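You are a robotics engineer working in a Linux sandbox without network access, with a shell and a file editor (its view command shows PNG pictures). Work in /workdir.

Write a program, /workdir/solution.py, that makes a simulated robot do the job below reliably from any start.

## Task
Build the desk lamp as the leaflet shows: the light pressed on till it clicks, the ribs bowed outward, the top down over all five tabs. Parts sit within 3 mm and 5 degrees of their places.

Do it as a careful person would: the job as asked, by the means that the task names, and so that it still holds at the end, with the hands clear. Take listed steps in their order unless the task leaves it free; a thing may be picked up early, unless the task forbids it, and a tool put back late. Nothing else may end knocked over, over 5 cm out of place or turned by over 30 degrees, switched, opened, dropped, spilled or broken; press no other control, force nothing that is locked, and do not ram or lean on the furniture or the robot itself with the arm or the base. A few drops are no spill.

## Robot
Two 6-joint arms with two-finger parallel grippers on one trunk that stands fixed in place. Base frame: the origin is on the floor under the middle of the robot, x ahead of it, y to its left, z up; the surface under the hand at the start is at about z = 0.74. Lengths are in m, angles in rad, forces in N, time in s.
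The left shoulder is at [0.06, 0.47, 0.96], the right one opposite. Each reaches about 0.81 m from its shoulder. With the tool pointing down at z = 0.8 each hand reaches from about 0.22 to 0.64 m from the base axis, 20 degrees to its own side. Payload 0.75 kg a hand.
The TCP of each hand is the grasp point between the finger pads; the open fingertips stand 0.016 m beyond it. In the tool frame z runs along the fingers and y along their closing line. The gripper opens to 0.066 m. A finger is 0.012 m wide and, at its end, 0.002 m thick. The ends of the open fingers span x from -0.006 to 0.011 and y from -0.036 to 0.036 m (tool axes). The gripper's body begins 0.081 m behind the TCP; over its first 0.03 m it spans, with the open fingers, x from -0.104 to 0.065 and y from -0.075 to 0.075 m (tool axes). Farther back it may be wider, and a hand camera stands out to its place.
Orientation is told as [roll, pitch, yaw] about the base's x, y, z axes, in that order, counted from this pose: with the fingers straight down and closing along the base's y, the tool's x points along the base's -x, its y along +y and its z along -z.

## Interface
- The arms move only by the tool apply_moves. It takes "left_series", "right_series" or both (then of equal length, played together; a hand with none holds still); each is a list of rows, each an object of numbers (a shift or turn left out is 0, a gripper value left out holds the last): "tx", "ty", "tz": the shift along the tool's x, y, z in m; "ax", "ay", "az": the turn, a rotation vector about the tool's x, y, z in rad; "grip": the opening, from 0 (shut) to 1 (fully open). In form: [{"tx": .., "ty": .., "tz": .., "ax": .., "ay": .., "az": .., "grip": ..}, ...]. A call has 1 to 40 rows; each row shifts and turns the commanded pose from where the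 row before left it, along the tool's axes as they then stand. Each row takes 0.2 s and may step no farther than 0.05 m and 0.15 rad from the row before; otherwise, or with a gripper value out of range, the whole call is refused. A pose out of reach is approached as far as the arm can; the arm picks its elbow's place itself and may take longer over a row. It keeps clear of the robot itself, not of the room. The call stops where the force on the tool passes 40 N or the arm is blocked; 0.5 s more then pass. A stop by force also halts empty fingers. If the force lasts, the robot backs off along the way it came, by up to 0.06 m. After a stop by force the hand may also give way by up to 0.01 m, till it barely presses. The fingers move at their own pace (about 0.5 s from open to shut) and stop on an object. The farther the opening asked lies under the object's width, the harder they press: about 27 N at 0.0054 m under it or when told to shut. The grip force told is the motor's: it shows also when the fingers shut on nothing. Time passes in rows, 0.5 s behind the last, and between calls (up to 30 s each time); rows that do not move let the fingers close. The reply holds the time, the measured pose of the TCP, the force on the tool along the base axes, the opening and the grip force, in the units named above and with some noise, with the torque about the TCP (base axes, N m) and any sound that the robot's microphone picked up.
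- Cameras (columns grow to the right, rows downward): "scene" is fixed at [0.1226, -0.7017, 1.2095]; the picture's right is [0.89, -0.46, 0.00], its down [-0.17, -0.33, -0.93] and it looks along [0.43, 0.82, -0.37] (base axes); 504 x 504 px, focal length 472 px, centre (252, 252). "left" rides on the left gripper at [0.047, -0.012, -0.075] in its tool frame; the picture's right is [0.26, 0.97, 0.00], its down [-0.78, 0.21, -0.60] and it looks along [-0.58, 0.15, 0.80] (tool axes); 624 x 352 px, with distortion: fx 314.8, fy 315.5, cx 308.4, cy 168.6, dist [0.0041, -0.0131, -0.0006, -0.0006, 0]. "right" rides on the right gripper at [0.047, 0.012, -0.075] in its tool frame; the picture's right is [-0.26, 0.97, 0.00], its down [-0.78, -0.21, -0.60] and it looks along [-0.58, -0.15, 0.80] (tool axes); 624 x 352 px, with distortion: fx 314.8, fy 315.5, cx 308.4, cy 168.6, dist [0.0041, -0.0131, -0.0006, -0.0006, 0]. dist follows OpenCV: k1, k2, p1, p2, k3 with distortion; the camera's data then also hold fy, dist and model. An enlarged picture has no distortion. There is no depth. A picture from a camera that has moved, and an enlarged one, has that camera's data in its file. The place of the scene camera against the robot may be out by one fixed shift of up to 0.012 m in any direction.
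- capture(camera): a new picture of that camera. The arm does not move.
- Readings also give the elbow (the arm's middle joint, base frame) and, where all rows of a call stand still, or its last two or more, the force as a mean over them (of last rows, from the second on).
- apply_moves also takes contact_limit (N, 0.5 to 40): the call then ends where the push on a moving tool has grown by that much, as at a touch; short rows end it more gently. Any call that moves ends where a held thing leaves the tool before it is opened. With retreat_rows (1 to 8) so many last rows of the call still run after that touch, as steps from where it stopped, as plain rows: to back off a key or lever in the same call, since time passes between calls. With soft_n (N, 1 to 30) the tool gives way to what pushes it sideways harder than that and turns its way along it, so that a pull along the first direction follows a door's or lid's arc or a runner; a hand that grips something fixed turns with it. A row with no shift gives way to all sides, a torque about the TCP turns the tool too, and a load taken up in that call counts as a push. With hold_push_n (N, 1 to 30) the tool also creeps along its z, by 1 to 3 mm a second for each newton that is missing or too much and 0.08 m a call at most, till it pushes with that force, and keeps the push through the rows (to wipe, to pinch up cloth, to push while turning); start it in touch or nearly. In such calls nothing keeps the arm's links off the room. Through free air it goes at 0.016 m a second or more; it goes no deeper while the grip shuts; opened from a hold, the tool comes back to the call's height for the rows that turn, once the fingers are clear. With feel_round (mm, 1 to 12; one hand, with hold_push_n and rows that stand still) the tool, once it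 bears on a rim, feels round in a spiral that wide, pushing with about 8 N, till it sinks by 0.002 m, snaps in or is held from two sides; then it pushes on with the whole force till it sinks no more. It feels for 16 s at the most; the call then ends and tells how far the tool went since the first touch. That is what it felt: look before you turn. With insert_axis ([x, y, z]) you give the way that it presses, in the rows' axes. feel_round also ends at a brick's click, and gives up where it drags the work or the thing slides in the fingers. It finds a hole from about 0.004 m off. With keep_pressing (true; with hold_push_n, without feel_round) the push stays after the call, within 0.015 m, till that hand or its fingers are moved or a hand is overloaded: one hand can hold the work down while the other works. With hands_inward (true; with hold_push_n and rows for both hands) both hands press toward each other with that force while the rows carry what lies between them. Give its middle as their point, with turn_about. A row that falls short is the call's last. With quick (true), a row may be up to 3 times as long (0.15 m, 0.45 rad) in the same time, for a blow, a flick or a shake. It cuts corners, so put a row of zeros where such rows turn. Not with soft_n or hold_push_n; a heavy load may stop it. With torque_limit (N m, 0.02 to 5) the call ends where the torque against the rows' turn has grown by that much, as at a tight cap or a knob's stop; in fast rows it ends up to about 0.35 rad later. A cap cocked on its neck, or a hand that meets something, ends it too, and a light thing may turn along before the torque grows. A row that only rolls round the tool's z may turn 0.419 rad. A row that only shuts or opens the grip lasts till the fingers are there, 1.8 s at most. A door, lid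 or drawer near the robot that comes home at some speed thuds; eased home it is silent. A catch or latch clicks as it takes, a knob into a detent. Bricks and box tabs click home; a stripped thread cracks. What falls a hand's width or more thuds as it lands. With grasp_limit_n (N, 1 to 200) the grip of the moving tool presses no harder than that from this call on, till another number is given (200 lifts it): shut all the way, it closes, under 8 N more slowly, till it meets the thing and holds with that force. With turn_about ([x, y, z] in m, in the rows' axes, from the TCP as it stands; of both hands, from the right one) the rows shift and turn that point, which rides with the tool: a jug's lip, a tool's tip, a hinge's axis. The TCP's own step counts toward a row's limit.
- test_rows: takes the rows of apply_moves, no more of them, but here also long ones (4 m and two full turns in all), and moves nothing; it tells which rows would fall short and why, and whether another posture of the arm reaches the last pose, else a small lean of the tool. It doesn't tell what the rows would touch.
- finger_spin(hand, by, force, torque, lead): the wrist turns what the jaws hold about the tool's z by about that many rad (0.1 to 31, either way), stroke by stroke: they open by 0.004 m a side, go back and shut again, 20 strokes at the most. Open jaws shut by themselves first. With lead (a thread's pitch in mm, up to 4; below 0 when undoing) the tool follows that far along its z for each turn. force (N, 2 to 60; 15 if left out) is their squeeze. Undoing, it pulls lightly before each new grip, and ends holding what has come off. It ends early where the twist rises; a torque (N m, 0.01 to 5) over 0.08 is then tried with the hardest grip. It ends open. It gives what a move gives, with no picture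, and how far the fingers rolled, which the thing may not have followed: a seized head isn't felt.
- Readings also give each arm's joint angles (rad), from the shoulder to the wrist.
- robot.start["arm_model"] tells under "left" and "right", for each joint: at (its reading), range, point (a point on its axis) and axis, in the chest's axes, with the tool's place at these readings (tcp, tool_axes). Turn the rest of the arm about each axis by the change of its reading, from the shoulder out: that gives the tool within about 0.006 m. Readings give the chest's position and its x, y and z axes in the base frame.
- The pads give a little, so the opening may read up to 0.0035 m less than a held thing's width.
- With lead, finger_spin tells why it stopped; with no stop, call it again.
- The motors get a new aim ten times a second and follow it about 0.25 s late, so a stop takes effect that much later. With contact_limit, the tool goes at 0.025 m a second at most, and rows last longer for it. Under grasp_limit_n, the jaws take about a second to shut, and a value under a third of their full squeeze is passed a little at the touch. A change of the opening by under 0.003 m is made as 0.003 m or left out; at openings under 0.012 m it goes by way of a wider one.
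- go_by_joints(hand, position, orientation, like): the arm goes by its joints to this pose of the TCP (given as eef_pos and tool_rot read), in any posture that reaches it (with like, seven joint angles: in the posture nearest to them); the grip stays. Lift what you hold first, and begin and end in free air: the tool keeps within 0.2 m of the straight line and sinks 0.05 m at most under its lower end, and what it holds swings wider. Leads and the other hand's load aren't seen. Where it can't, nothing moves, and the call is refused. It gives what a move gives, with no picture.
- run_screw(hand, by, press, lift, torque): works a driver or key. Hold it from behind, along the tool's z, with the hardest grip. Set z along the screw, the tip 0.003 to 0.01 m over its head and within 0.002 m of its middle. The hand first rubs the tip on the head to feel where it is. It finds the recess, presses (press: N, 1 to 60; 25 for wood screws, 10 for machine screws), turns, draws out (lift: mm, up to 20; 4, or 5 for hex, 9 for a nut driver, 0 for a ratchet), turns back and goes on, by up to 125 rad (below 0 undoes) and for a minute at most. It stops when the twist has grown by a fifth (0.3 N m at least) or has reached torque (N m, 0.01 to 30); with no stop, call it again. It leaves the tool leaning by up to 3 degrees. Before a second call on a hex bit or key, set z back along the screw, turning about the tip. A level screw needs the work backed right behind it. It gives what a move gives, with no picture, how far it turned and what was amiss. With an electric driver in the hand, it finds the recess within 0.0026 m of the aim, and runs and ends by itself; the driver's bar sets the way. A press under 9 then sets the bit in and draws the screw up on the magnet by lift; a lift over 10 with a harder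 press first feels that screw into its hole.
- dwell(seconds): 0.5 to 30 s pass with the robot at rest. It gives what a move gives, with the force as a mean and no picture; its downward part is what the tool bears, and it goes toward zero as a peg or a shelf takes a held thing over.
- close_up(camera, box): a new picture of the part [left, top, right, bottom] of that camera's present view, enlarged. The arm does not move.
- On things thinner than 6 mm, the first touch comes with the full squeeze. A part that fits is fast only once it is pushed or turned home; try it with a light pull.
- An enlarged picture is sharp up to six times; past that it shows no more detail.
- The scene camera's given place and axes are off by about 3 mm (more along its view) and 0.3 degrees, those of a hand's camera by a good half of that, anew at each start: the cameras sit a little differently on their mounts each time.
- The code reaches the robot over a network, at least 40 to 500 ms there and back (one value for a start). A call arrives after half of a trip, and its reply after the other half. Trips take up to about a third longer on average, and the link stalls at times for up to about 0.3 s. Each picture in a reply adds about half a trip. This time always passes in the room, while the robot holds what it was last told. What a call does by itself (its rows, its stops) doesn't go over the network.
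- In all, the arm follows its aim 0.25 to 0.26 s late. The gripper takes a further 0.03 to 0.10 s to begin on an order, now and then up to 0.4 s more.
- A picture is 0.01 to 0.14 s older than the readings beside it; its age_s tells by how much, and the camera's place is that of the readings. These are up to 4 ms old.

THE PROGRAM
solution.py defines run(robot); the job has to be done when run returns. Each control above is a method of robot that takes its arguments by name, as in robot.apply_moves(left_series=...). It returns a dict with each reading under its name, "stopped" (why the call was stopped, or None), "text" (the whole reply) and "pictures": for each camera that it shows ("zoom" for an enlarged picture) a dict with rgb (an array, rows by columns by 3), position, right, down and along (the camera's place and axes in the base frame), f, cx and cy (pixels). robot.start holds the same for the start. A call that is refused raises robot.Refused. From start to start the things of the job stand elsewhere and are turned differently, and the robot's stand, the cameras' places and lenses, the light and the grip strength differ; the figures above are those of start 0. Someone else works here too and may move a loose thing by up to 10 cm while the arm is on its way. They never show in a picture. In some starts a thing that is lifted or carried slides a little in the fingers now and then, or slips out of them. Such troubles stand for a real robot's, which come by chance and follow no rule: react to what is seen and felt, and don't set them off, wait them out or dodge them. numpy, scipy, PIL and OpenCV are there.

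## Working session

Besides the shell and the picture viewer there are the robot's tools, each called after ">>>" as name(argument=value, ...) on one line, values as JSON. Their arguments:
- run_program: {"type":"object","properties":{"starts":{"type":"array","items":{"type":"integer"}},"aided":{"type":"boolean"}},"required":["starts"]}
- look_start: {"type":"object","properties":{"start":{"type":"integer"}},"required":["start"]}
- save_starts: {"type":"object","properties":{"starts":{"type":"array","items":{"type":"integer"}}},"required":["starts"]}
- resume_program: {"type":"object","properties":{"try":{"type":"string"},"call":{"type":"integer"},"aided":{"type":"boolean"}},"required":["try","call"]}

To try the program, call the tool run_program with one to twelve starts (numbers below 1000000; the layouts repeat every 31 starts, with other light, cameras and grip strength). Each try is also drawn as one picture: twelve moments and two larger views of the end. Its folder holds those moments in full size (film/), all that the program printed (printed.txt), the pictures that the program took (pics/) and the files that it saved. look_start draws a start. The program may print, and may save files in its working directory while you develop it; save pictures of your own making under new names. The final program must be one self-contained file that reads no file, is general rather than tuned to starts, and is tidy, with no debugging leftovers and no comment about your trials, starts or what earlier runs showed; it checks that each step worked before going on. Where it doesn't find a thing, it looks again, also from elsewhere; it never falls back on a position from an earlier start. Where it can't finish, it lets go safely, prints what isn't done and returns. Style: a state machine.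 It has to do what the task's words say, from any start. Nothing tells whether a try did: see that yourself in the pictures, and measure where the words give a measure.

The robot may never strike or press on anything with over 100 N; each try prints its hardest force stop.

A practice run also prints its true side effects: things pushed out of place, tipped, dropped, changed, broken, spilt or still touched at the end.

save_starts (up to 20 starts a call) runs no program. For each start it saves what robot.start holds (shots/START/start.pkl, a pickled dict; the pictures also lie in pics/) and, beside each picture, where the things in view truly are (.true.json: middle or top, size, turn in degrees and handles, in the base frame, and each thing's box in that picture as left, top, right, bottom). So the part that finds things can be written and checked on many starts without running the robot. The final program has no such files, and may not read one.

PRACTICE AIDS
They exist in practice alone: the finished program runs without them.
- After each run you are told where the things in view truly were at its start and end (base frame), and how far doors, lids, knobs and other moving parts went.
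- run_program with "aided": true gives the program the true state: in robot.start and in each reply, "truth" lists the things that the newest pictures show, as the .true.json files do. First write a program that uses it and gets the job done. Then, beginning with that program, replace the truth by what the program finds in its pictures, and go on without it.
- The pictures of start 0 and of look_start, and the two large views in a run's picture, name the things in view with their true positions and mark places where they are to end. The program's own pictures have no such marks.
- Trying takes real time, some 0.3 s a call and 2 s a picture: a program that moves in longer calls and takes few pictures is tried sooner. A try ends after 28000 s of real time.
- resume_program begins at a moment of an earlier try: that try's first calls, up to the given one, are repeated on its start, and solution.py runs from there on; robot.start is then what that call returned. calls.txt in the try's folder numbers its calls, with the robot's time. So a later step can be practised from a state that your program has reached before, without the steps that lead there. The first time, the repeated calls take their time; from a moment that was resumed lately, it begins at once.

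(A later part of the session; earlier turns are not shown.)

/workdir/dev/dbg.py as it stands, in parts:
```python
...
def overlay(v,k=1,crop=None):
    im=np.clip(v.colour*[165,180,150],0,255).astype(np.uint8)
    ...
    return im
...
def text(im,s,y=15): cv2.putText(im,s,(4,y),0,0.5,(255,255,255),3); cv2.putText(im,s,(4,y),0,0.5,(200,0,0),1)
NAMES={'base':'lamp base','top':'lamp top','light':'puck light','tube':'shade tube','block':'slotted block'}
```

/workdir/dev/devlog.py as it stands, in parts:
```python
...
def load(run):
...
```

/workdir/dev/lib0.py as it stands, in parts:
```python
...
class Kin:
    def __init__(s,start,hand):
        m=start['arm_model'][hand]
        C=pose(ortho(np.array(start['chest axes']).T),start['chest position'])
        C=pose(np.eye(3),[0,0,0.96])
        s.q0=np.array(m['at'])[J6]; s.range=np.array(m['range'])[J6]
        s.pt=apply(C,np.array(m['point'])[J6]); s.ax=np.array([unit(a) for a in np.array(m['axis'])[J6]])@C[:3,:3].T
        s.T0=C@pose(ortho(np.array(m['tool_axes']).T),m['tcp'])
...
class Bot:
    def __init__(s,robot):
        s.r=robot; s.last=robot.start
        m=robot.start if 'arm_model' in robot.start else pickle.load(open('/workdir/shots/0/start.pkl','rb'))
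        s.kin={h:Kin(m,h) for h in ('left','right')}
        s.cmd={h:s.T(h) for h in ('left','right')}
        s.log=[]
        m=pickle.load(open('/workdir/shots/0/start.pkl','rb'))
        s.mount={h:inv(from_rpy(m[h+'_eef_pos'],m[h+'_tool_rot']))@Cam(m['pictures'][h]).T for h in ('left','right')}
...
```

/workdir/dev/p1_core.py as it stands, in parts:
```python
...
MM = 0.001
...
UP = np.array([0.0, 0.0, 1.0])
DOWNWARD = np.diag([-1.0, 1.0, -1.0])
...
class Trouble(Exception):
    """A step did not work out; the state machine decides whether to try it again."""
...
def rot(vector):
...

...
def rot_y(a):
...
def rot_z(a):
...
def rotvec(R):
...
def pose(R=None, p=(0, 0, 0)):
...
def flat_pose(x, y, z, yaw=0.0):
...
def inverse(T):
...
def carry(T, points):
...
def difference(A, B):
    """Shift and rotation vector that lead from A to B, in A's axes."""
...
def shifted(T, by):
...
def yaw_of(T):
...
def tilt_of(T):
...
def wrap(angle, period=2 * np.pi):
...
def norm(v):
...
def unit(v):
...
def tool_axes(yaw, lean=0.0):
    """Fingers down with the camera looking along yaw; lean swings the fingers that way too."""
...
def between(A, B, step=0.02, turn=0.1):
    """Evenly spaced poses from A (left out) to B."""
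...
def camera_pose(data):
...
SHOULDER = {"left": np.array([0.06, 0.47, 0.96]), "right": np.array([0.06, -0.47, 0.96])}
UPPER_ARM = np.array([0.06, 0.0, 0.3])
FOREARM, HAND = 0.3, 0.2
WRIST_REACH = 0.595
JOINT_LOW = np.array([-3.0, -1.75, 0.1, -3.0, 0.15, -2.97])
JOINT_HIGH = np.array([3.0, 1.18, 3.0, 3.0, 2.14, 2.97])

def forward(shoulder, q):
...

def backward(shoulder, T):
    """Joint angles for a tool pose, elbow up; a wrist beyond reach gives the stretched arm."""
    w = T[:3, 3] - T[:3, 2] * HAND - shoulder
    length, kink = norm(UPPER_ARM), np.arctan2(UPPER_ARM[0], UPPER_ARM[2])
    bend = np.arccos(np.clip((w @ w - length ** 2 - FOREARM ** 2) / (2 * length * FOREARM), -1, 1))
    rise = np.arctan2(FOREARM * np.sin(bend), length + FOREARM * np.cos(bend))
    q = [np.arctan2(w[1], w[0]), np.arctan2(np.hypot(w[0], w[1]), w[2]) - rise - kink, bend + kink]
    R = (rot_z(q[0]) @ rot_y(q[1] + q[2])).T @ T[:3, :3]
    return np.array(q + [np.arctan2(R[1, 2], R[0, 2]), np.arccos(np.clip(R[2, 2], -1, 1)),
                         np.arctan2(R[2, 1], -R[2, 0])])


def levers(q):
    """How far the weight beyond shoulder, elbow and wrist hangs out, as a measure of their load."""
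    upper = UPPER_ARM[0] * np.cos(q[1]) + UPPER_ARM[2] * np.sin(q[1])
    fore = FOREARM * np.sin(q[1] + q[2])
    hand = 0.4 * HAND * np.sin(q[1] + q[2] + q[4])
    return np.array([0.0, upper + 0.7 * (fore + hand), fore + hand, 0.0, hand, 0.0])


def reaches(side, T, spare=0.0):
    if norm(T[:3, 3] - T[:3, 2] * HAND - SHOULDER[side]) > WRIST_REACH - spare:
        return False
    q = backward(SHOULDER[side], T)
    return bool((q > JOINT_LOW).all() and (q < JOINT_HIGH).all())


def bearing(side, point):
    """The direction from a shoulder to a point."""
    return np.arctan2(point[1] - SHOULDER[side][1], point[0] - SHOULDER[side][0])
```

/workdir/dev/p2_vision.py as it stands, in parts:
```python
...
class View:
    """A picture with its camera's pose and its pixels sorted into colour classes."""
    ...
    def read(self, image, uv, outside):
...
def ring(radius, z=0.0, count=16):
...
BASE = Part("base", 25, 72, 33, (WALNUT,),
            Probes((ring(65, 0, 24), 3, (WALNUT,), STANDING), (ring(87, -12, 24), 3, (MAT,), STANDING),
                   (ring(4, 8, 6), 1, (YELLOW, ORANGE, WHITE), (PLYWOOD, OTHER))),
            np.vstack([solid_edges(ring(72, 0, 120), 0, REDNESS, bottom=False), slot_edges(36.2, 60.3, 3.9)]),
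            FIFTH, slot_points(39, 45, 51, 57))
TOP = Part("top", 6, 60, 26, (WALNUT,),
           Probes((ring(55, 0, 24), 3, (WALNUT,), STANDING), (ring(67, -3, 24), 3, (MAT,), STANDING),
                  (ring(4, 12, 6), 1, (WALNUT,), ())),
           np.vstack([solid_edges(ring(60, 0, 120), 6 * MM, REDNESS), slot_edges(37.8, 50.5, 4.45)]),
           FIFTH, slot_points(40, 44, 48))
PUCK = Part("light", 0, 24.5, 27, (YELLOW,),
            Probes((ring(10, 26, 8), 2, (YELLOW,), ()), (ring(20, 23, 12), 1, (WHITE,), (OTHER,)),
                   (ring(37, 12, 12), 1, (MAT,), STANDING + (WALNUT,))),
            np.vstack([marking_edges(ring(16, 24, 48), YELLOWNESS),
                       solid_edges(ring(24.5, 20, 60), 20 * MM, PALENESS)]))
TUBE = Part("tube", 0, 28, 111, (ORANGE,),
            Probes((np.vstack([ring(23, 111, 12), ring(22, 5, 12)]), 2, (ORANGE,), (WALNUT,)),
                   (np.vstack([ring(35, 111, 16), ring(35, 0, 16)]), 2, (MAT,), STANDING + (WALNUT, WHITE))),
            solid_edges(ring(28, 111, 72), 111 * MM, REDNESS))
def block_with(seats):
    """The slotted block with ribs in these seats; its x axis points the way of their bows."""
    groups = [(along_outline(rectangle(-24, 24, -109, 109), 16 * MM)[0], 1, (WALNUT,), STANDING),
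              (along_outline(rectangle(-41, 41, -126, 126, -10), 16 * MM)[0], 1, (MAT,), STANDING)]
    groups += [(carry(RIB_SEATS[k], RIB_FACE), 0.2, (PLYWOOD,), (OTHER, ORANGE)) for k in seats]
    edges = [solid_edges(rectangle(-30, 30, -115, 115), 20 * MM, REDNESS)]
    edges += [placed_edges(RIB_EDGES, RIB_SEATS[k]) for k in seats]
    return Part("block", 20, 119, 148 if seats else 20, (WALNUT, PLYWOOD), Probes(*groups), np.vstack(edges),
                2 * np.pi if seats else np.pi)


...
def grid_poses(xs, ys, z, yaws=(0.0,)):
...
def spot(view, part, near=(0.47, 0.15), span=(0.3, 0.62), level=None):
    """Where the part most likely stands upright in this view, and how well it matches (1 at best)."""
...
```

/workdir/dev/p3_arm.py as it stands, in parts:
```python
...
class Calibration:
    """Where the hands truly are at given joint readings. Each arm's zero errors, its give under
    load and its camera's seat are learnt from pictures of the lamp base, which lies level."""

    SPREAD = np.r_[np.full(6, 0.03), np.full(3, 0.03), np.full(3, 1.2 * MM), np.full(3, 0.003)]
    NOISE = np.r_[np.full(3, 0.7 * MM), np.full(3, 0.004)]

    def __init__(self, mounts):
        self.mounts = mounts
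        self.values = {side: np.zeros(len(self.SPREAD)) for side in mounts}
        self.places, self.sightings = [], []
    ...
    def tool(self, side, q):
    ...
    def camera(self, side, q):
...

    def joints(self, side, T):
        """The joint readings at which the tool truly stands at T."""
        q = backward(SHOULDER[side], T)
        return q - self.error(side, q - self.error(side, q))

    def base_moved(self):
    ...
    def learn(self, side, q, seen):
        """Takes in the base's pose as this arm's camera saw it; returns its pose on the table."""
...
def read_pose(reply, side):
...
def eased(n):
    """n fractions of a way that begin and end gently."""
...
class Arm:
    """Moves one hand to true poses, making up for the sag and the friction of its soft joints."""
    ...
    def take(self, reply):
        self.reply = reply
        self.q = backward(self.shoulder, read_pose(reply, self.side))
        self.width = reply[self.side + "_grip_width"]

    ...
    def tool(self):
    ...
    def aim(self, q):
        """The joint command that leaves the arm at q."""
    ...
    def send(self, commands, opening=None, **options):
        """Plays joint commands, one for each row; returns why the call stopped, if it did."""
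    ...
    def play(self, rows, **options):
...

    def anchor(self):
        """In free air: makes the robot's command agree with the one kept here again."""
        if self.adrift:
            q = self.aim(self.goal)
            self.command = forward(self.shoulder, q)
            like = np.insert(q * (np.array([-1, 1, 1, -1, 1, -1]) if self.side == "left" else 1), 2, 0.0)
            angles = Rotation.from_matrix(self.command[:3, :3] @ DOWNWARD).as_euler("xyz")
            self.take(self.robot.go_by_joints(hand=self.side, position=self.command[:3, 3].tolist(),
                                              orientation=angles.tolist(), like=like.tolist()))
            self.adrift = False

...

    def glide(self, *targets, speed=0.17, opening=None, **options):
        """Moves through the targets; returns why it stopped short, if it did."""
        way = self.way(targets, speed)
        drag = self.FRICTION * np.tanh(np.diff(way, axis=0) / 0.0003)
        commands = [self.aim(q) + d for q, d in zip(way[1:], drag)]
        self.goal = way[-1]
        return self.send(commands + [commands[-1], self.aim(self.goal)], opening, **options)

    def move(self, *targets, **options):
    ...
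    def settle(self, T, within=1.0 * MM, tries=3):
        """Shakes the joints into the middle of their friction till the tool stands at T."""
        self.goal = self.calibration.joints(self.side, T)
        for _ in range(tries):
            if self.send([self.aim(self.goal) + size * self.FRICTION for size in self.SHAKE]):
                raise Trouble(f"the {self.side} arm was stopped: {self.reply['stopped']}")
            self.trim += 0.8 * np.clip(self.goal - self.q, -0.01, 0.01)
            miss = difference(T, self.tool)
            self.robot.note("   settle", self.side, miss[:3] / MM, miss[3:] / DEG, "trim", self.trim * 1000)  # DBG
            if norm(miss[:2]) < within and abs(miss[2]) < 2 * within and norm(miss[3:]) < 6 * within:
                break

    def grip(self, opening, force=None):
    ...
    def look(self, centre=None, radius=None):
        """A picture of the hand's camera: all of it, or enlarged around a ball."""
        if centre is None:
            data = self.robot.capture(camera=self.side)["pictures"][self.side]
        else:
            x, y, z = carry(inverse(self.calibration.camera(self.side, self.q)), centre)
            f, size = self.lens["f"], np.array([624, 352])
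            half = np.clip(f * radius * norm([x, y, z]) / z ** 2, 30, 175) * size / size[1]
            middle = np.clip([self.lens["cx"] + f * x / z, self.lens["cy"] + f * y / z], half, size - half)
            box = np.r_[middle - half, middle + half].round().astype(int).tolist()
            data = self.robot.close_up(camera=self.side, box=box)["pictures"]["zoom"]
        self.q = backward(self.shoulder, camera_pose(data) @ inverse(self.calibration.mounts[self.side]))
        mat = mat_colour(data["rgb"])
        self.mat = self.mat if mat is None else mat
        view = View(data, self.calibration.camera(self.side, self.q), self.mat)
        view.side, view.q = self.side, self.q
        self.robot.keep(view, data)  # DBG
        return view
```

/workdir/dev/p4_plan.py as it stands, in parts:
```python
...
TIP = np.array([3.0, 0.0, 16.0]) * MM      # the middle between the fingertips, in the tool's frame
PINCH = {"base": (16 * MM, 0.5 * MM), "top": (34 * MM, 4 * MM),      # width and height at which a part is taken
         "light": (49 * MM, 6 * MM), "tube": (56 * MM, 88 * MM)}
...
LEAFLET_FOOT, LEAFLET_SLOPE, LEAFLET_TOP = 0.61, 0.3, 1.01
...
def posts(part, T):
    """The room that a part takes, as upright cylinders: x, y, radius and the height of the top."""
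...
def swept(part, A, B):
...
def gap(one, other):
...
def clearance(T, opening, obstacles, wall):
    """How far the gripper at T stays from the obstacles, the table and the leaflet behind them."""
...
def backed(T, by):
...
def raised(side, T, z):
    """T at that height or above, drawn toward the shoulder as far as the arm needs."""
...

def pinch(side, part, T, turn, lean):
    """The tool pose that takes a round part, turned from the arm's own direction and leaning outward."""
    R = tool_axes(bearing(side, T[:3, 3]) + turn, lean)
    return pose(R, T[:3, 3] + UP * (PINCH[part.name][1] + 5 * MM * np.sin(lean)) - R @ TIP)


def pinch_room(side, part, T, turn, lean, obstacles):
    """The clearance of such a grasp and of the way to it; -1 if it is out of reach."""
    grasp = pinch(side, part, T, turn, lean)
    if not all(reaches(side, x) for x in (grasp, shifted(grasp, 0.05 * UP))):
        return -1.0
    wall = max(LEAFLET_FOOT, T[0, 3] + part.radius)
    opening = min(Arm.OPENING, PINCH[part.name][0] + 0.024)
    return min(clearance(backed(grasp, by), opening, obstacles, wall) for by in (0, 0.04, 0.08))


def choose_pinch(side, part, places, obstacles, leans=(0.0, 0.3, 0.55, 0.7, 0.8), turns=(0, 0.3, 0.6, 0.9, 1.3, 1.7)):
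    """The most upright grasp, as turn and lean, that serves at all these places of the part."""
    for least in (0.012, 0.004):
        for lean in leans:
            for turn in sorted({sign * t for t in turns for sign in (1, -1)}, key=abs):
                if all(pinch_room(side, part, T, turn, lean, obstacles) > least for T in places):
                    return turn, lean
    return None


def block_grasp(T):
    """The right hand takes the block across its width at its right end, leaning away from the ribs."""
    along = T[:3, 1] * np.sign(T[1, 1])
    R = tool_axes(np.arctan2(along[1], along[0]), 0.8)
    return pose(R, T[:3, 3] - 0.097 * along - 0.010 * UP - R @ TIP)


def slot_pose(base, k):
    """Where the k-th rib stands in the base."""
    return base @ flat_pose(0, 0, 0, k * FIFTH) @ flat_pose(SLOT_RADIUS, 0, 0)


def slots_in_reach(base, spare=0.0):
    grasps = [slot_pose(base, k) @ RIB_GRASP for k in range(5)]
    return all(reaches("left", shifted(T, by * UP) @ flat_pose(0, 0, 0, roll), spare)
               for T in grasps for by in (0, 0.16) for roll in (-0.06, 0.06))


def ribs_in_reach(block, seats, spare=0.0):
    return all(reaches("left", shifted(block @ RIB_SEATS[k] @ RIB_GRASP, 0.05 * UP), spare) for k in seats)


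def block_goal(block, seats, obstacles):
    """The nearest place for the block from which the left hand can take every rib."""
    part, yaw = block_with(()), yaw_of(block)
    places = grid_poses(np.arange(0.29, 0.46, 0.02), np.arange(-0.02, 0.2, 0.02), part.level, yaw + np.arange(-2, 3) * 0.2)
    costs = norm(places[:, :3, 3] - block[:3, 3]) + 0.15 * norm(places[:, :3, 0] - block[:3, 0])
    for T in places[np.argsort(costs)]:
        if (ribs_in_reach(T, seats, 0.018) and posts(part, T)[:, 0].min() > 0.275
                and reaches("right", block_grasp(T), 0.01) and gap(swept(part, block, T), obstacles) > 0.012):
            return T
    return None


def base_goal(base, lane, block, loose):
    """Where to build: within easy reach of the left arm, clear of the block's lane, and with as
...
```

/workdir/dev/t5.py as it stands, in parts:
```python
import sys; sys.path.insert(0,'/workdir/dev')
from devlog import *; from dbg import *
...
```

```bash
cd /workdir; python3 - <<'E'
import pickle
st=pickle.load(open('/workdir/shots/0/start.pkl','rb')); print(st['arm_model']['left']['range'],st['arm_model']['right']['range'])
s=open('dev/p1_core.py').read()
a=s.index('def backward'); b=s.index('def levers')
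s=s[:a]+'''def backward(shoulder, T, near=None):
    """Joint angles for a tool pose, elbow up; a wrist beyond reach gives the stretched arm.
    The wrist is bent downward, or else the way that comes nearer to the given angles."""
    w = T[:3, 3] - T[:3, 2] * HAND - shoulder
    length, kink = norm(UPPER_ARM), np.arctan2(UPPER_ARM[0], UPPER_ARM[2])
    bend = np.arccos(np.clip((w @ w - length ** 2 - FOREARM ** 2) / (2 * length * FOREARM), -1, 1))
    rise = np.arctan2(FOREARM * np.sin(bend), length + FOREARM * np.cos(bend))
    q = [np.arctan2(w[1], w[0]), np.arctan2(np.hypot(w[0], w[1]), w[2]) - rise - kink, bend + kink]
    R = (rot_z(q[0]) @ rot_y(q[1] + q[2])).T @ T[:3, :3]
    q = np.array(q + [np.arctan2(R[1, 2], R[0, 2]), np.arccos(np.clip(R[2, 2], -1, 1)), np.arctan2(R[2, 1], -R[2, 0])])
    return flipped(q) if near is not None and np.cos(q[3] - near[3]) < 0 else q


def flipped(q):
    """The same tool pose with the wrist bent the other way."""
    return np.r_[q[:3], wrap(q[3] + np.pi), -q[4], wrap(q[5] + np.pi)]


'''+s[b:]
a=s.index('def reaches'); b=s.index('def bearing')
s=s[:a]+'''def reaches(side, *poses, spare=0.0, flip=False):
    """Whether the arm can follow these poses, one close after the other, in one posture."""
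    q = None
    for T in poses:
        if norm(T[:3, 3] - T[:3, 2] * HAND - SHOULDER[side]) > WRIST_REACH - spare:
            return False
        before, q = q, backward(SHOULDER[side], T, q)
        if before is None and flip:
            q = flipped(q)
        jumps = before is not None and abs(q - before).max() > 1.0
        if jumps or abs(q[4]) < 0.2 or (q < JOINT_LOW).any() or (q > JOINT_HIGH).any():
            return False
    return True


'''+s[b:]
s=s.replace("JOINT_LOW = np.array([-3.0, -1.75, 0.1, -3.0, 0.15, -2.97])","JOINT_LOW = np.array([-3.0, -1.75, 0.1, -2.97, -1.75, -2.97])").replace("3.0, 3.0, 2.14, 2.97","3.0, 2.97, 2.14, 2.97")
s=s.replace('''UPPER_ARM =''','''JOINT_SIGNS = {"left": np.array([-1, 1, 1, -1, 1, -1]), "right": np.ones(6)}
UPPER_ARM =''',1)
s=s.replace("    hand = 0.4 * HAND * np.sin(q[1] + q[2] + q[4])\n","    hand = 0.4 * HAND * (np.sin(q[1] + q[2]) * np.cos(q[4]) + np.cos(q[1] + q[2]) * np.sin(q[4]) * np.cos(q[3]))\n")
open('dev/p1_core.py','w').write(s)

s=open('dev/p3_arm.py').read()
s=s.replace('''    def joints(self, side, T):
        """The joint readings at which the tool truly stands at T."""
        q = backward(SHOULDER[side], T)''','''    def joints(self, side, T, near=None):
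        """The joint readings at which the tool truly stands at T."""
        q = backward(SHOULDER[side], T, near)''')
s=s.replace('''        self.q = backward(self.shoulder, read_pose(reply, self.side))
''','''        coarse = np.delete(reply[self.side + "_joint angles"], 2) * JOINT_SIGNS[self.side]
        self.q = backward(self.shoulder, read_pose(reply, self.side), coarse)
''')
a=s.index('    def anchor'); b=s.index('    def glide')
s=s[:a]+'''    def swing(self, q):
        """Goes by the joints, through free air; the robot's command then agrees with the one kept here."""
        self.goal, command = q, self.aim(q)
        self.command = forward(self.shoulder, command)
        angles = Rotation.from_matrix(self.command[:3, :3] @ DOWNWARD).as_euler("xyz")
        like = np.insert(command * JOINT_SIGNS[self.side], 2, 0.0)
        self.take(self.robot.go_by_joints(hand=self.side, position=self.command[:3, 3].tolist(),
                                          orientation=angles.tolist(), like=like.tolist()))
        self.adrift = bool(self.reply["stopped"])
        if self.adrift:
            raise Trouble(f"the {self.side} arm was stopped: {self.reply['stopped']}")

    def anchor(self):
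        if self.adrift:
            self.swing(self.goal)

    @property
    def target(self):
        return self.calibration.tool(self.side, self.goal)

    def way(self, targets, speed):
        """Joint readings along straight lines through the targets; the hand never rolls through its stop."""
        way = [self.goal]
        for B in targets:
            A = self.calibration.tool(self.side, way[-1])
            turn = rotvec(B[:3, :3] @ A[:3, :3].T)
            middle = pose(rot(turn / 2) @ A[:3, :3], (A[:3, 3] + B[:3, 3]) / 2)
            rolls = [way[-1][5]] + [backward(self.shoulder, T, way[-1])[5] for T in (middle, B)]
            if abs(turn[2]) > 0.3 and abs(np.diff(rolls)).max() > np.pi:
                turn -= unit(turn) * 2 * np.pi
            for s in eased(int(max(norm(B[:3, 3] - A[:3, 3]) / (0.2 * speed), norm(turn) / 0.125)) + 3):
                T = pose(rot(turn * s) @ A[:3, :3], A[:3, 3] + s * (B[:3, 3] - A[:3, 3]))
                way.append(self.calibration.joints(self.side, T, way[-1]))
        return np.array(way)

'''+s[b:]
s=s.replace("self.goal = self.calibration.joints(self.side, T)","self.goal = self.calibration.joints(self.side, T, self.goal)")
s=s.replace("@ inverse(self.calibration.mounts[self.side]))","@ inverse(self.calibration.mounts[self.side]), self.q)")
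open('dev/p3_arm.py','w').write(s)

s=open('dev/p4_plan.py').read()
a=s.index('def pinch(side'); b=s.index('def block_grasp')
s=s[:a]+'''def pinch(side, part, T, turn, lean):
    """The tool pose that takes a round part, turned from the arm's own direction and leaning outward."""
    R = tool_axes(bearing(side, T[:3, 3]) + turn, lean)
    return pose(R, T[:3, 3] + UP * (PINCH[part.name][1] + 5 * MM * np.sin(lean)) - R @ TIP)


def opening_for(part):
    return min(Arm.OPENING, PINCH[part.name][0] + 0.024)


def pinch_serves(side, part, places, turn, lean, obstacles, least):
    """Whether this grasp can take the part at its first place and bring it to the others."""
    first = pinch(side, part, places[0], turn, lean)
    grasps = [T @ inverse(places[0]) @ first for T in places]
    way = [backed(first, 0.08)] + between(backed(first, 0.08), first) + between(first, grasps[-1])
    if not reaches(side, *way) or not all(reaches(side, shifted(T, 0.05 * UP)) for T in grasps):
        return False
    wall = max(LEAFLET_FOOT, places[0][0, 3] + part.radius)
    return all(clearance(backed(T, by), opening_for(part), obstacles, wall) > least
               for T in grasps for by in (0, 0.04, 0.08))


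def choose_pinch(side, part, places, obstacles, leans=(0.0, 0.3, 0.5, 0.65, 0.8)):
    """The most upright grasp, as turn and lean, that serves at all these places of the part."""
    for least in (0.012, 0.004):
        for lean in leans:
            for turn in (0, 0.3, -0.3, 0.45, -0.45, 0.6, -0.6, 0.9, -0.9, 1.3, -1.3, 1.7, -1.7):
                if pinch_serves(side, part, places, turn, lean, obstacles, least):
                    return turn, lean
    return None


def free_places(part, T, keep_out, later):
    """Places for a loose part, the nearest first, where the left hand can take it straight from above."""
    places = grid_poses(np.arange(0.28, 0.56, 0.025), np.arange(-0.05, 0.62, 0.025), part.level)
    for place in places[np.argsort(norm(places[:, :3, 3] - T[:3, 3]))]:
        if (0.29 < norm(place[:2, 3] - SHOULDER["left"][:2]) < 0.545 and place[0, 3] - part.radius > 0.25
                and gap(posts(part, place), keep_out) > 0.025 and choose_pinch("left", part, [place], later, (0.0,))):
            yield place


def plan_shift(part, T, obstacles, keep_out, later):
    """Which arm brings a loose part to which free place, with which grasp; None if neither can."""
    for side in ("left", "right"):
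        if choose_pinch(side, part, [T], obstacles):
            for place, _ in zip(free_places(part, T, keep_out, later), range(40)):
                place = place @ flat_pose(0, 0, 0, yaw_of(T) + bearing(side, place[:3, 3]) - bearing(side, T[:3, 3]))
                grasp = choose_pinch(side, part, [T, place], obstacles)
                if grasp:
                    return side, place, grasp
    return None


'''+s[b:]
s=s.replace('''def slot_pose''','''def block_posture(A, B):
    """Whether the right wrist is flipped to slide the block from A to B; None if the arm cannot do it."""
    first, last = block_grasp(A), block_grasp(B)
    way = [backed(first, 0.09)] + between(backed(first, 0.09), first) + between(first, last) + between(last, backed(last, 0.09))
    return next((flip for flip in (False, True) if reaches("right", *way, flip=flip)), None)


def slot_pose''')
s=s.replace("flat_pose(0, 0, 0, roll), spare)","flat_pose(0, 0, 0, roll), spare=spare)").replace("0.05 * UP), spare)","0.05 * UP), spare=spare)")
s=s.replace('reaches("right", block_grasp(T), 0.01)','block_posture(block, T) is not None')
s=s.replace('''                and block_posture(block, T) is not None and gap(swept(part, block, T), obstacles) > 0.012):''','''                and gap(swept(part, block, T), obstacles) > 0.012 and block_posture(block, T) is not None):''')
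open('dev/p4_plan.py','w').write(s)
E
cat > dev/t6.py <<'E'
import sys; sys.path.insert(0,'/workdir/dev')
from p4_plan import *
import pickle, time
np.set_printoptions(suppress=True,linewidth=200,precision=2)
L=pickle.load(open('/workdir/dev/layouts.pkl','rb'))
for s,th in L.items():
    if 'slotted block' not in th: continue
    t0=time.time()
    P={'base':BASE,'light':PUCK,'tube':TUBE,'top':TOP,'block':block_with(range(5))}
    N={'base':'lamp base','top':'lamp top','light':'puck light','tube':'shade tube','block':'slotted block'}
    at={n:flat_pose(*th[N[n]]['centre'][:2],P[n].level,np.radians(th[N[n]]['yaw']-90)) for n in P}
    obs=lambda *but:np.vstack([posts(P[n],at[n]) for n in at if n not in but])
    K=block_goal(at['block'],range(5),np.zeros((0,4)))
    if K is None: print(s,'NO K'); continue
    lane=swept(P['block'],at['block'],K)
    B=base_goal(at['base'],lane,posts(P['block'],at['block']),[posts(P[n],at[n]) for n in ('light','tube','top')])
    out=f"{s} K{K[:2,3]} f{block_posture(at['block'],K)+0} B{B[:2,3]}"
    way=swept(BASE,at['base'],B)
    def shift(n,way):
        lamp=posts(BASE,B)*[1,1,1,0]+[0,0,0,0.895]
        r=plan_shift(P[n],at[n],obs(n),np.vstack([obs(n),way]+[lane]*(n=='top')),np.vstack([obs(n,'base'),lamp if n=='top' else posts(BASE,B)]))
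        if r is None: return f' {n}:FAIL'
        d=norm(r[1][:2,3]-at[n][:2,3]); at[n]=r[1]; return f' {n}:{r[0][0]}{r[2]}{d:.2f}'
    for n in ('tube','light','top'):
        if gap(way,posts(P[n],at[n]))<0.015: out+=shift(n,way)
    out+=f" |base{choose_pinch('left',BASE,[at['base']]+between(at['base'],B,0.05),obs('base'))}|"; at['base']=B
    for n in ('light','tube'):
        if not choose_pinch('left',P[n],[at[n]],obs(n),(0,)): out+=shift(n,posts(BASE,B))
        del at[n]
    lamp=posts(BASE,B)*[1,1,1,0]+[0,0,0,0.895]
    if gap(lane,posts(TOP,at['top']))<0.015 or not choose_pinch('left',TOP,[at['top']],lamp,(0,)): out+=shift('top',lamp)
    print(out.replace(', ',','),'%.1f'%(time.time()-t0))
E
python3 dev/t6.py
```

```text
[[-3.05433, 3.05433], [-1.81514, 1.22173], [0.0, 0.0], [0.03491, 3.10669], [-3.05433, 3.05433], [-1.8326, 2.19911], [-3.05433, 3.05433]] [[-3.05433, 3.05433], [-1.81514, 1.22173], [0.0, 0.0], [0.03491, 3.10669], [-3.05433, 3.05433], [-1.8326, 2.19911], [-3.05433, 3.05433]]
0 K[0.35 0.06] f0 B[0.44 0.28] |base(0,0.0)| light:l(0,0.3)0.07 tube:l(0,0.5)0.11 top:l(0,0.3)0.12 0.3
1 K[0.33 0.06] f0 B[0.44 0.28] top:l(0,0.0)0.14 |base(0,0.3)| light:FAIL 0.3
2 K[0.37 0.1 ] f0 B[0.44 0.3 ] |base(0,0.0)| tube:l(0,0.3)0.08 0.2
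3 K[0.33 0.08] f0 B[0.42 0.26] light:l(-0.45,0.0)0.07 |base(0,0.0)| tube:l(0,0.5)0.13 top:l(0,0.3)0.13 0.3
4 K[0.33 0.06] f0 B[0.46 0.26] light:l(-0.3,0.3)0.14 |base(0.3,0.3)| 1.3
5 K[0.35 0.1 ] f0 B[0.44 0.28] |base(0,0.3)| 0.2
6 K[0.35 0.04] f1 B[0.48 0.36] |base(-0.45,0.5)| 0.3
7 K[0.33 0.08] f0 B[0.38 0.3 ] top:l(-0.6,0.0)0.19 |base(0,0.3)| light:l(0,0.3)0.06 0.4
8 K[0.33 0.06] f0 B[0.38 0.28] tube:l(0,0.0)0.18 light:l(0.45,0.3)0.23 |base(0,0.3)| 0.4
9 K[0.39 0.1 ] f0 B[0.46 0.32] tube:l(0,0.0)0.12 |base(-0.45,0.65)| 0.3
10 K[0.37 0.04] f1 B[0.44 0.28] top:l(0,0.0)0.09 |base(-0.3,0.5)| tube:l(0,0.3)0.06 0.2
11 K[0.35 0.08] f0 B[0.44 0.28] |base(-0.3,0.0)| 0.1
12 K[0.39 0.08] f0 B[0.44 0.32] light:l(1.7,0.0)0.14 |base(0,0.0)| tube:l(0,0.3)0.03 top:l(0,0.3)0.12 0.2
13 K[0.35 0.08] f0 B[0.44 0.28] light:l(0,0.3)0.08 |base(0,0.0)| tube:l(0,0.3)0.10 0.3
14 K[0.35 0.1 ] f0 B[0.44 0.28] top:l(0,0.0)0.03 |base(0,0.0)| light:l(0.9,0.5)0.09 0.3
15 K[0.31 0.06] f0 B[0.42 0.24] tube:l(0,0.0)0.07 |base(0,0.0)| light:l(0,0.5)0.12 0.3
16 K[0.41 0.08] f0 B[0.46 0.3 ] |base(0,0.0)| light:l(-0.6,0.65)0.10 0.5
19 K[0.33 0.02] f1 B[0.44 0.22] |base(0,0.3)| light:l(0.45,0.5)0.04 tube:l(0,0.3)0.06 0.4
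20 K[0.35 0.08] f0 B[0.48 0.3 ] top:l(0,0.0)0.06 |base(-0.3,0.5)| 0.3
21 K[0.39 0.06] f1 B[0.46 0.28] top:l(-0.3,0.0)0.25 |base(0,0.3)| 0.2
22 K[0.33 0.04] f0 B[0.44 0.24] light:l(-0.6,0.0)0.12 |base(0,0.0)| tube:l(0,0.5)0.16 0.2
23 K[0.29 0.04] f0 B[0.44 0.28] light:l(0,0.0)0.08 |base(0,0.3)| 0.1
24 K[0.35 0.1 ] f0 B[0.42 0.24] top:l(0,0.0)0.12 |base(0,0.0)| light:l(0,0.3)0.09 tube:l(0.3,0.8)0.19 0.3
25 K[0.33 0.04] f1 B[0.42 0.26] |base(0,0.0)| light:l(-0.3,0.65)0.14 0.3
26 K[0.35 0.1 ] f0 B[0.42 0.26] |base(0,0.3)| light:l(0,0.5)0.10 tube:l(0,0.65)0.17 0.4
27 K[0.35 0.04] f1 B[0.42 0.26] |base(0,0.0)| light:l(-0.3,0.3)0.07 tube:l(0,0.3)0.09 0.3
29 K[0.31 0.06] f0 B[0.44 0.22] |base(0,0.0)| light:l(0.3,0.5)0.02 0.5
30 K[0.35 0.06] f0 B[0.42 0.28] |base(0,0.0)| 0.2
```

```bash
cd /workdir; cat > dev/harness.py <<'E'
"""Development-only wrapper: notes, overlays, logs and checkpoints."""
import pickle, io, os, time, traceback, numpy as np, cv2
class Dev:
    def __init__(s,robot):
        s._r=robot; s.start=robot.start; s.Refused=robot.Refused; s.log=[]; s.n=0; s.view=None; s.views=[]; s.t=robot.start.get('time_s',0)
        s.f=open('notes.txt','w'); os.makedirs('ov',exist_ok=True); s.truth=robot.start.get('truth'); s.t0=time.time(); s.tag=''
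    def note(s,*a):
        def fm(x):
            if isinstance(x,np.ndarray): return '['+' '.join('%.1f'%v if abs(x).max()>=1.5 else '%.3f'%v if abs(x).max()<1.5 and len(x)<4 and False else '%.2f'%v for v in x.ravel())+']'
            if isinstance(x,(float,np.floating)): return '%.3f'%x if abs(x)<2 else '%.1f'%x
            return str(x)
        print('%d|%.0f'%(s.n,s.t),*[fm(x) for x in a],file=s.f,flush=True)
    def flush(s):
        if s.view is not None:
            import dbg
            im=dbg.overlay(s.view); cv2.imwrite('ov/%04d.jpg'%s.view.n,im[...,::-1],[1,92]); s.view=None
    def keep(s,view,data):
        s.flush(); view.n=s.n; s.view=view
        np.save('ov/%04d.npy'%s.n,data['rgb'])
        s.views.append(dict({k:v for k,v in data.items() if k!='rgb'},n=s.n,pose=view.pose,q=view.q,side=view.side,truth=s.truth,tag=s.tag,mat=(data['rgb'][0,0]+4.0)/view.colour[0,0]-4))
    def true(s,name):
        return [t for t in (s.truth or []) if t['name']==name]
    def __getattr__(s,name):
        if name.startswith('__'): raise AttributeError(name)
        f=getattr(s._r,name)
        def call(**k):
            s.n+=1
            try: r=f(**k)
            except s.Refused as e: s.note('REFUSED',name,e); raise
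            s.t=r.get('time_s',s.t)
            if r.get('truth') is not None and r.get('pictures'): s.truth=r['truth']
            s.log.append((s.n,name,k,{a:b for a,b in r.items() if a!='pictures'},s.tag))
            extra=[l for l in r.get('text','').split('\n') if l and not l.startswith(('left_','right_','time_s','chest'))] if name not in('capture','close_up') else []
            if extra or r.get('stopped'): s.note('  >>',r.get('stopped'),'|',' / '.join(extra)[:400])
            return r
        return call
    def checkpoint(s,job,name):
        s.tag=name; s.note('==',name,'real %.0f'%(time.time()-s.t0))
        p=pickle.Pickler(open('ck_%04d_%s.pkl'%(s.n,name),'wb')); p.persistent_id=lambda o:'robot' if o is s else None
        p.dump((job,name,s.n))
    def restore(s,file):
        u=pickle.Unpickler(open(file,'rb')); u.persistent_load=lambda i:s
        job,name,s.n=u.load(); return job,name
    def save(s):
        s.flush(); pickle.dump((s.log,s.views),open('log.pkl','wb'))
def main(robot,Job):
    import json
    cfg=json.load(open('/workdir/dev/cfg.json')); dev=Dev(robot); dev.cfg=cfg
    try:
        if 'arm_model' not in robot.start:
            start=os.path.basename(os.getcwd()).split('start')[1].split('_')[0]
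            job,name=dev.restore(cfg['resume'][start])
            job.run(getattr(job,cfg.get('state') or name))
        else:
            job=Job(dev); job.run(job.survey)
    except SystemExit: pass
    except Exception: traceback.print_exc(file=dev.f); traceback.print_exc()
    finally: dev.save()
def views(run):
    from p2_vision import View
    log,vs=pickle.load(open(f'/workdir/runs/{run}/log.pkl','rb')); return log,{v['n']:dict(v,run=run) for v in vs}
def view(d):
    from p2_vision import View
    v=View(dict(d,rgb=np.load(f"/workdir/runs/{d['run']}/ov/{d['n']:04d}.npy")),d['pose'],d['mat']); v.q=d['q']; v.side=d['side']; return v
E
cat > dev/p5_job.py <<'E'
from p4_plan import *  # DBG


# ---------------------------------------------------------------- the job

ON_TABLE = np.array([10 * MM, 10 * MM, 1.5 * MM, 0.005, 0.005, 0.1])     # how far a fit may stray from its guess
ANYHOW = np.array([0.03, 0.03, 0.03, 0.1, 0.1, 0.1])
CRUISE = 0.985
PARK = {"left": pose(tool_axes(0.0), (0.33, 0.52, 1.03)), "right": pose(tool_axes(0.0), (0.31, -0.45, 1.03))}
SURVEY = (("right", 0.29, -0.33, 0.0), ("right", 0.28, -0.18, 0.0), ("left", 0.28, 0.12, -0.35),
          ("left", 0.26, 0.15, 0.05), ("left", 0.27, 0.35, 0.0), ("left", 0.30, 0.55, 0.0))
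LEAST_MATCH = {"base": 0.55, "top": 0.62, "light": 0.6, "tube": 0.35, "block": 0.42}


class Job:
    """The state machine. Each state looks at how things stand, does one step and names the next."""

    def __init__(self, robot):
        self.robot = robot
        self.calibration = Calibration({side: inverse(read_pose(robot.start, side))
                                        @ camera_pose(robot.start["pictures"][side]) for side in SHOULDER})
        self.arms = {side: Arm(robot, side, self.calibration) for side in SHOULDER}
        self.left, self.right = self.arms["left"], self.arms["right"]
        self.seats = list(range(5))       # the block's seats that still hold a rib
        self.slots = []                   # the base's slots that hold one
        self.parts = {"base": BASE, "light": PUCK, "tube": TUBE, "top": TOP, "block": block_with(self.seats)}
        self.at = {}                      # where the parts are that stand on the table by themselves
        self.fitted = []
        self.block_home = self.block_goal = self.site = None

    def run(self, state):
        while state is not None:
            self.robot.checkpoint(self, state.__name__)  # DBG
            if state.__name__ == self.robot.cfg.get("stop"): return  # DBG
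            state = state()

    # ------------------------------------------------------------ what stands where

    def obstacles(self, *but):
        rows = [posts(self.parts[name], T) for name, T in self.at.items() if name not in but]
        if "tube" in self.fitted and "base" not in but:
            rows.append([(*self.at["base"][:2, 3], 0.078 if self.slots else 0.03, BASE.level + RIB_TOP)])
        return np.vstack(rows + [np.zeros((0, 4))])

    def bodies(self, *but):
        """Convex bodies of the things that may hide an edge."""
        upright = [(self.parts[name], T) for name, T in self.at.items() if name in ("light", "tube") and name not in but]
        upright += [(self.parts[name], self.at["base"]) for name in self.fitted if name in ("light", "tube")]
        bodies = [carry(T, np.vstack([ring(part.radius / MM, z, 24) for z in (0, part.height / MM)])) for part, T in upright]
        ribs = [slot_pose(self.at["base"], k) for k in self.slots]
        if "block" in self.at and "block" not in but:
            ribs += [self.at["block"] @ RIB_SEATS[k] for k in self.seats]
        return bodies + [carry(T, RIB_CORNERS) for T in ribs]

    # ------------------------------------------------------------ getting about

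    def travel(self, arm, T, flip=False):
        """Brings the empty hand to T, over everything on the table."""
        if arm.target[2, 3] < CRUISE - 0.02:
            arm.move(raised(arm.side, arm.target, CRUISE))
        over = raised(arm.side, T, CRUISE)
        q = backward(arm.shoulder, over)
        arm.swing(self.calibration.joints(arm.side, over, flipped(q) if flip else q))
        if T[2, 3] < CRUISE:
            arm.move(T)

    def park(self, arm):
        if norm(arm.target[:3, 3] - PARK[arm.side][:3, 3]) > 0.03:
            self.travel(arm, PARK[arm.side])

    def bring(self, arm, T, hang, *but):
        """Carries a part that reaches hang below the tool to T, just over what stands on the way."""
        start = arm.target
        way = np.array([(*x[:2, 3], 0.1, 0) for x in [start] + between(start, T)])
        tops = [post[3] for post in self.obstacles(*but) if gap(way, post[None]) < 0.02]
        level = max(tops + [TABLE]) + hang + 0.02
        stops = [raised(arm.side, start, level), raised(arm.side, T, level), T]
        arm.anchor()
        arm.move(*(B for A, B in zip([start] + stops, stops) if norm(difference(A, B)) > 1e-4))

    def viewpoint(self, side, point, turn, lean, distance):
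        """A tool pose from which the camera sees the point between the fingers; None if there is none."""
        mount = self.calibration.mounts[side]
        for more in np.arange(0, 0.9, 0.1):
            R = tool_axes(bearing(side, point) + turn, lean + more)
            T = pose(R, point - R @ (distance * mount[:3, :3] @ unit(np.array([0, -0.15, 1])) + mount[:3, 3]))
            if reaches(side, T) and T[2, 3] > 0.935 and T[0, 3] > 0.2 and T[0, 3] < 0.6:
                return T
        return None

    # ------------------------------------------------------------ looking

    def sight_base(self, arm, slack):
        """Measures the base from where the arm is and lets the calibration learn from it."""
        near = self.at["base"]
        view = arm.look(near[:3, 3], BASE.radius + 0.01 + slack)
        T, match = spot(view, BASE, near[:2, 3], (slack + 0.01, slack + 0.01))
        if match < 0.4:
            return False
        T, share, count = fit(view, BASE.edges, T, ANYHOW, 6 * MM, self.bodies())
        self.robot.note("  sight", arm.side, match, share, count, "d", (T[:3, 3] - near[:3, 3]) / MM, "tilt", tilt_of(T) / DEG)  # DBG
        if share < 0.6 or count < 130:
            return False
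        self.at["base"] = self.calibration.learn(arm.side, view.q, inverse(view.pose) @ T)
        return True

    def calibrate(self, arm, stations, least):
        """Looks at the base from these stations (turn, lean, distance)."""
        seen = 0
        for turn, lean, distance in stations:
            T = self.viewpoint(arm.side, self.at["base"][:3, 3], turn, lean, distance)
            if T is not None:
                self.travel(arm, T)
                known = sum(side == arm.side for side, *_ in self.calibration.sightings)
                seen += self.sight_base(arm, 0.02 if known > 1 else 0.06)
        self.robot.note("  calibrated", arm.side, seen, self.calibration.values[arm.side] * 1000, "worst", abs(self.calibration.misses).max(axis=0) * 1000)  # DBG
        if seen < least:
            raise Trouble(f"the {arm.side} camera did not see the base well enough")

    def candidates(self, views, name):
        """The best match for a part in these views, apart from where other parts stand."""
        part, best = self.parts[name], (LEAST_MATCH[name], None)
        for view in views:
            view.pose = self.calibration.camera(view.side, view.q)
            T, match = spot(view, part)
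            if match > best[0] and gap(posts(part, T), self.obstacles(name)) > -0.02:
                best = match, T
        self.robot.note("  spotted", name, best[0], None if best[1] is None else best[1][:3, 3] / MM)  # DBG
        return best[1]

    def measure(self, arm, name, slack=0.0):
        """Measures a part on the table from where the arm is; slack is how far off it may be."""
        part, T = self.parts[name], self.at[name]
        middle = T[:3, 3] + UP * (TABLE + part.height / 2 - part.level)
        view = arm.look(middle, np.hypot(part.radius, part.height / 3) + 0.006 + slack)
        match = 1.0
        if slack:
            T, match = spot(view, part, T[:2, 3], (slack, slack))
            if match < LEAST_MATCH[name]:
                raise Trouble(f"the {name} is not where it was")
        T, share, count = fit(view, part.edges, T, ON_TABLE, 5 * MM, self.bodies(name))
        self.robot.note("  measure", name, match, share, count, "d", (T[:3, 3] - self.at[name][:3, 3]) / MM, "tilt", tilt_of(T) / DEG)  # DBG
        if share < 0.35 or count < 30:
            raise Trouble(f"the {name} is not where it was")
        yaw = yaw_of(self.at[name])
        self.at[name] = flat_pose(*T[:3, 3], yaw + (wrap(yaw_of(T) - yaw, part.period) if part.period else 0))
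        return self.at[name]

    # ------------------------------------------------------------ taking and leaving round parts

    def take(self, arm, name, turn, lean):
        """Grips a round part; returns its pose in the tool's frame."""
        part = self.parts[name]
        self.park(self.right if arm is self.left else self.left)
        self.travel(arm, backed(pinch(arm.side, part, self.at[name], turn, lean), 0.1) @ pose(None, (0.02, 0, 0)))
        grasp = pinch(arm.side, part, self.measure(arm, name, 0.025), turn, lean)
        near = backed(grasp, TABLE + part.height - part.level - PINCH[name][1] + 0.012)
        arm.move(near, opening=opening_for(part))
        arm.settle(near, 1.5 * MM, 2)
        grasp = pinch(arm.side, part, self.measure(arm, name), turn, lean)
        arm.move(grasp, speed=0.06)
        self.robot.note("  at grasp", difference(grasp, arm.tool)[:3] / MM, difference(grasp, arm.tool)[3:] / DEG)  # DBG
        width = arm.grip(0.0, 12 if name == "tube" else 200)
        self.robot.note("  gripped", name, width / MM, arm.reply[arm.side + "_gripper_force"])  # DBG
        if abs(width + MM - PINCH[name][0]) > 4 * MM:
            raise Trouble(f"the fingers missed the {name}")
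        T = self.measure(arm, name)
        self.robot.note("  in hand", name, (inverse(arm.tool) @ T)[:3, 3] / MM)  # DBG
        return inverse(arm.tool) @ T

    def leave(self, arm, opening, back):
        arm.grip(opening)
        arm.move(backed(arm.target, back), speed=0.1)
        arm.anchor()
        arm.grip(Arm.OPENING)

    def shift(self, name, keep_out, later):
        """Moves a loose part to a free place where the left hand can take it from above."""
        part = self.parts[name]
        plan = plan_shift(part, self.at[name], self.obstacles(name), np.vstack([self.obstacles(name), keep_out]), later)
        if plan is None:
            raise Trouble(f"there is no way to move the {name}")
        side, place, (turn, lean) = plan
        self.robot.note("  shift", name, side, place[:3, 3] / MM, turn, lean)  # DBG
        arm = self.arms[side]
        held = self.take(arm, name, turn, lean)
        goal = place @ inverse(held)
        self.bring(arm, shifted(goal, 0.008 * UP), goal[2, 3] - TABLE, name)
        arm.move(shifted(goal, -0.002 * UP), speed=0.03)
        self.robot.note("  put", name, difference(goal, arm.tool)[:3] / MM, arm.width / MM)  # DBG
        self.at[name] = place
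        self.leave(arm, opening_for(part), 0.08)

    # ------------------------------------------------------------ states

    def survey(self):
        views = []
        for side, x, y, yaw in SURVEY:
            self.park(self.right if side == "left" else self.left)
            self.travel(self.arms[side], pose(tool_axes(yaw, -0.25), (x, y, 1.08)))
            views.append(self.arms[side].look())
        self.at["base"] = self.candidates([view for view in views if view.side == "left"], "base")
        self.calibrate(self.left, ((0, -0.3, 0.3), (0.8, -0.1, 0.3), (-0.8, -0.1, 0.3), (0, 0.3, 0.38)), 2)
        self.park(self.left)
        self.calibrate(self.right, ((0, -0.1, 0.33), (0.6, 0.3, 0.36), (-0.6, 0.2, 0.33), (0, 0.5, 0.5)), 1)
        for name in ("block", "light", "tube", "top"):
            self.at[name] = self.candidates(views, name)
        return self.make_room

    def make_room(self):
        block = self.parts["block"]
        self.block_goal = block_goal(self.at["block"], self.seats, np.zeros((0, 4)))
        self.lane = swept(block, self.at["block"], self.block_goal)
        loose = ("tube", "light", "top")
        self.site = base_goal(self.at["base"], self.lane, posts(block, self.at["block"]),
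                              [posts(self.parts[name], self.at[name]) for name in loose])
        way = swept(BASE, self.at["base"], self.site)
        lamp = np.array([(*self.site[:2, 3], 0.078, BASE.level + RIB_TOP)])
        for name in loose:
            if gap(way, posts(self.parts[name], self.at[name])) < 0.015:
                self.shift(name, np.vstack([way, self.lane]) if name == "top" else way,
                           np.vstack([self.obstacles(name, "base"), lamp if name == "top" else posts(BASE, self.site)]))
        return self.slide_base

    def slide_base(self):
        arm, start = self.left, self.at["base"]
        turn, lean = choose_pinch("left", BASE, [start] + between(start, self.site, 0.05), self.obstacles("base"))
        held = self.take(arm, "base", turn, lean)
        goal = self.site @ inverse(held)
        arm.move(shifted(goal, -0.003 * UP), speed=0.06)
        self.robot.note("  slid", difference(goal, arm.tool)[:3] / MM, difference(goal, arm.tool)[3:] / DEG, arm.width / MM)  # DBG
        self.at["base"] = flat_pose(*(arm.tool @ held)[:2, 3], BASE.level, yaw_of(self.site))
        self.calibration.base_moved()
        arm.goal = arm.q
        arm.send([arm.aim(arm.q)] * 2)
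        self.leave(arm, opening_for(BASE), 0.08)
        self.calibrate(arm, ((0, -0.3, 0.28), (1.3, -0.2, 0.28), (2.5, -0.2, 0.28), (-1.3, -0.2, 0.28), (-2.5, -0.2, 0.28)), 3)
        self.robot.note("  base", difference(self.site, self.at["base"])[:3] / MM, wrap(yaw_of(self.at["base"]) - yaw_of(self.site), FIFTH) / DEG, slots_in_reach(self.at["base"]))  # DBG
        return self.fit_light

    def take_upright(self, name):
        part = self.parts[name]
        if not choose_pinch("left", part, [self.at[name]], self.obstacles(name), (0.0,)):
            self.shift(name, np.zeros((0, 4)), self.obstacles(name))
        turn, lean = choose_pinch("left", part, [self.at[name]], self.obstacles(name), (0.0,))
        held = self.take(self.left, name, turn, lean)
        del self.at[name]
        return held

    def fit_light(self):
        arm = self.left
        held = self.take_upright("light")
        R = tool_axes(bearing("left", self.at["base"][:3, 3]))
        seat = pose(R, self.at["base"][:3, 3] - R @ held[:3, 3])
        self.bring(arm, shifted(seat, 0.03 * UP), seat[2, 3] - BASE.level)
        view = arm.look()
        arm.move(shifted(seat, 0.011 * UP), speed=0.05)
        arm.settle(shifted(seat, 0.011 * UP))
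        view = arm.look()
        arm.play([{}] * 5, hold_push_n=22, feel_round=4)
        self.robot.note("  pressed", difference(seat, arm.tool)[:3] / MM, difference(seat, arm.tool)[3:] / DEG, arm.width / MM)  # DBG
        view = arm.look()
        self.leave(arm, opening_for(PUCK), 0.08)
        self.fitted.append("light")
        arm.look()
        self.robot.note("  truth", self.robot.true("puck light"), self.robot.true("lamp base"))  # DBG
        return self.fit_tube

    def fit_tube(self):
        arm = self.left
        held = self.take_upright("tube")
        R = tool_axes(bearing("left", self.at["base"][:3, 3]))
        seat = pose(R, self.at["base"][:3, 3] - R @ held[:3, 3])
        self.bring(arm, shifted(seat, 0.045 * UP), seat[2, 3] - BASE.level + 0.02)
        view = arm.look()
        arm.move(shifted(seat, 0.028 * UP), speed=0.05)
        arm.settle(shifted(seat, 0.028 * UP))
        arm.glide(shifted(seat, -0.004 * UP), speed=0.03)
        self.robot.note("  lowered", difference(seat, arm.tool)[:3] / MM, difference(seat, arm.tool)[3:] / DEG, arm.width / MM)  # DBG
        arm.play([{}] * 5, hold_push_n=8, feel_round=3)
        self.robot.note("  pressed", difference(seat, arm.tool)[:3] / MM, difference(seat, arm.tool)[3:] / DEG, arm.width / MM)  # DBG
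        view = arm.look()
        self.leave(arm, opening_for(TUBE), 0.08)
        self.fitted.append("tube")
        arm.look()
        self.robot.note("  truth", self.robot.true("shade tube"), self.robot.true("lamp base"))  # DBG
        return self.bring_block

    def slide_block(self, goal, flip):
        arm = self.right
        self.park(self.left)
        self.travel(arm, backed(block_grasp(self.at["block"]), 0.09), flip)
        for back in (0.09, 0.035):
            near = backed(block_grasp(self.at["block"]), back)
            arm.move(near, speed=0.08)
            arm.settle(near, 1.0 * MM, 2)
            self.measure(arm, "block")
        grasp = block_grasp(self.at["block"])
        arm.move(grasp, speed=0.05)
        self.robot.note("  at grasp", difference(grasp, arm.tool)[:3] / MM, difference(grasp, arm.tool)[3:] / DEG)  # DBG
        width = arm.grip(0.0, 200)
        self.robot.note("  gripped block", width / MM)  # DBG
        arm.look()
        if abs(width - 0.059) > 4 * MM:
            raise Trouble("the fingers missed the block")
        held = inverse(arm.tool) @ self.at["block"]
        arm.move(goal @ inverse(held), speed=0.07)
        T = arm.tool @ held
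        self.robot.note("  slid block", difference(goal, T)[:3] / MM, difference(goal, T)[3:] / DEG, arm.width / MM)  # DBG
        self.at["block"] = flat_pose(*T[:2, 3], goal[2, 3], yaw_of(T))
        arm.look()
        self.leave(arm, Arm.OPENING, 0.09)
        self.measure(arm, "block")
        self.park(arm)

    def bring_block(self):
        lamp = self.obstacles("top", "block")
        if gap(self.lane, posts(TOP, self.at["top"])) < 0.015 or not choose_pinch("left", TOP, [self.at["top"]], lamp, (0.0,)):
            self.shift("top", self.lane, lamp)
        self.park(self.left)
        self.travel(self.right, self.viewpoint("right", self.at["block"][:3, 3] + 0.03 * UP, 0, -0.2, 0.36))
        self.block_home = self.measure(self.right, "block", 0.03)
        goal = block_goal(self.at["block"], self.seats, self.obstacles("block"))
        self.slide_block(goal, block_posture(self.at["block"], goal))
        return self.fit_rib

    def fit_rib(self):
        return None
E
cat > solution.py <<'E'
import sys; sys.path.insert(0,'/workdir/dev')
import harness, p5_job
def run(robot): harness.main(robot,p5_job.Job)
E
echo '{}' > dev/cfg.json; python3 -c "import solution"
```

```text
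(no output)
```

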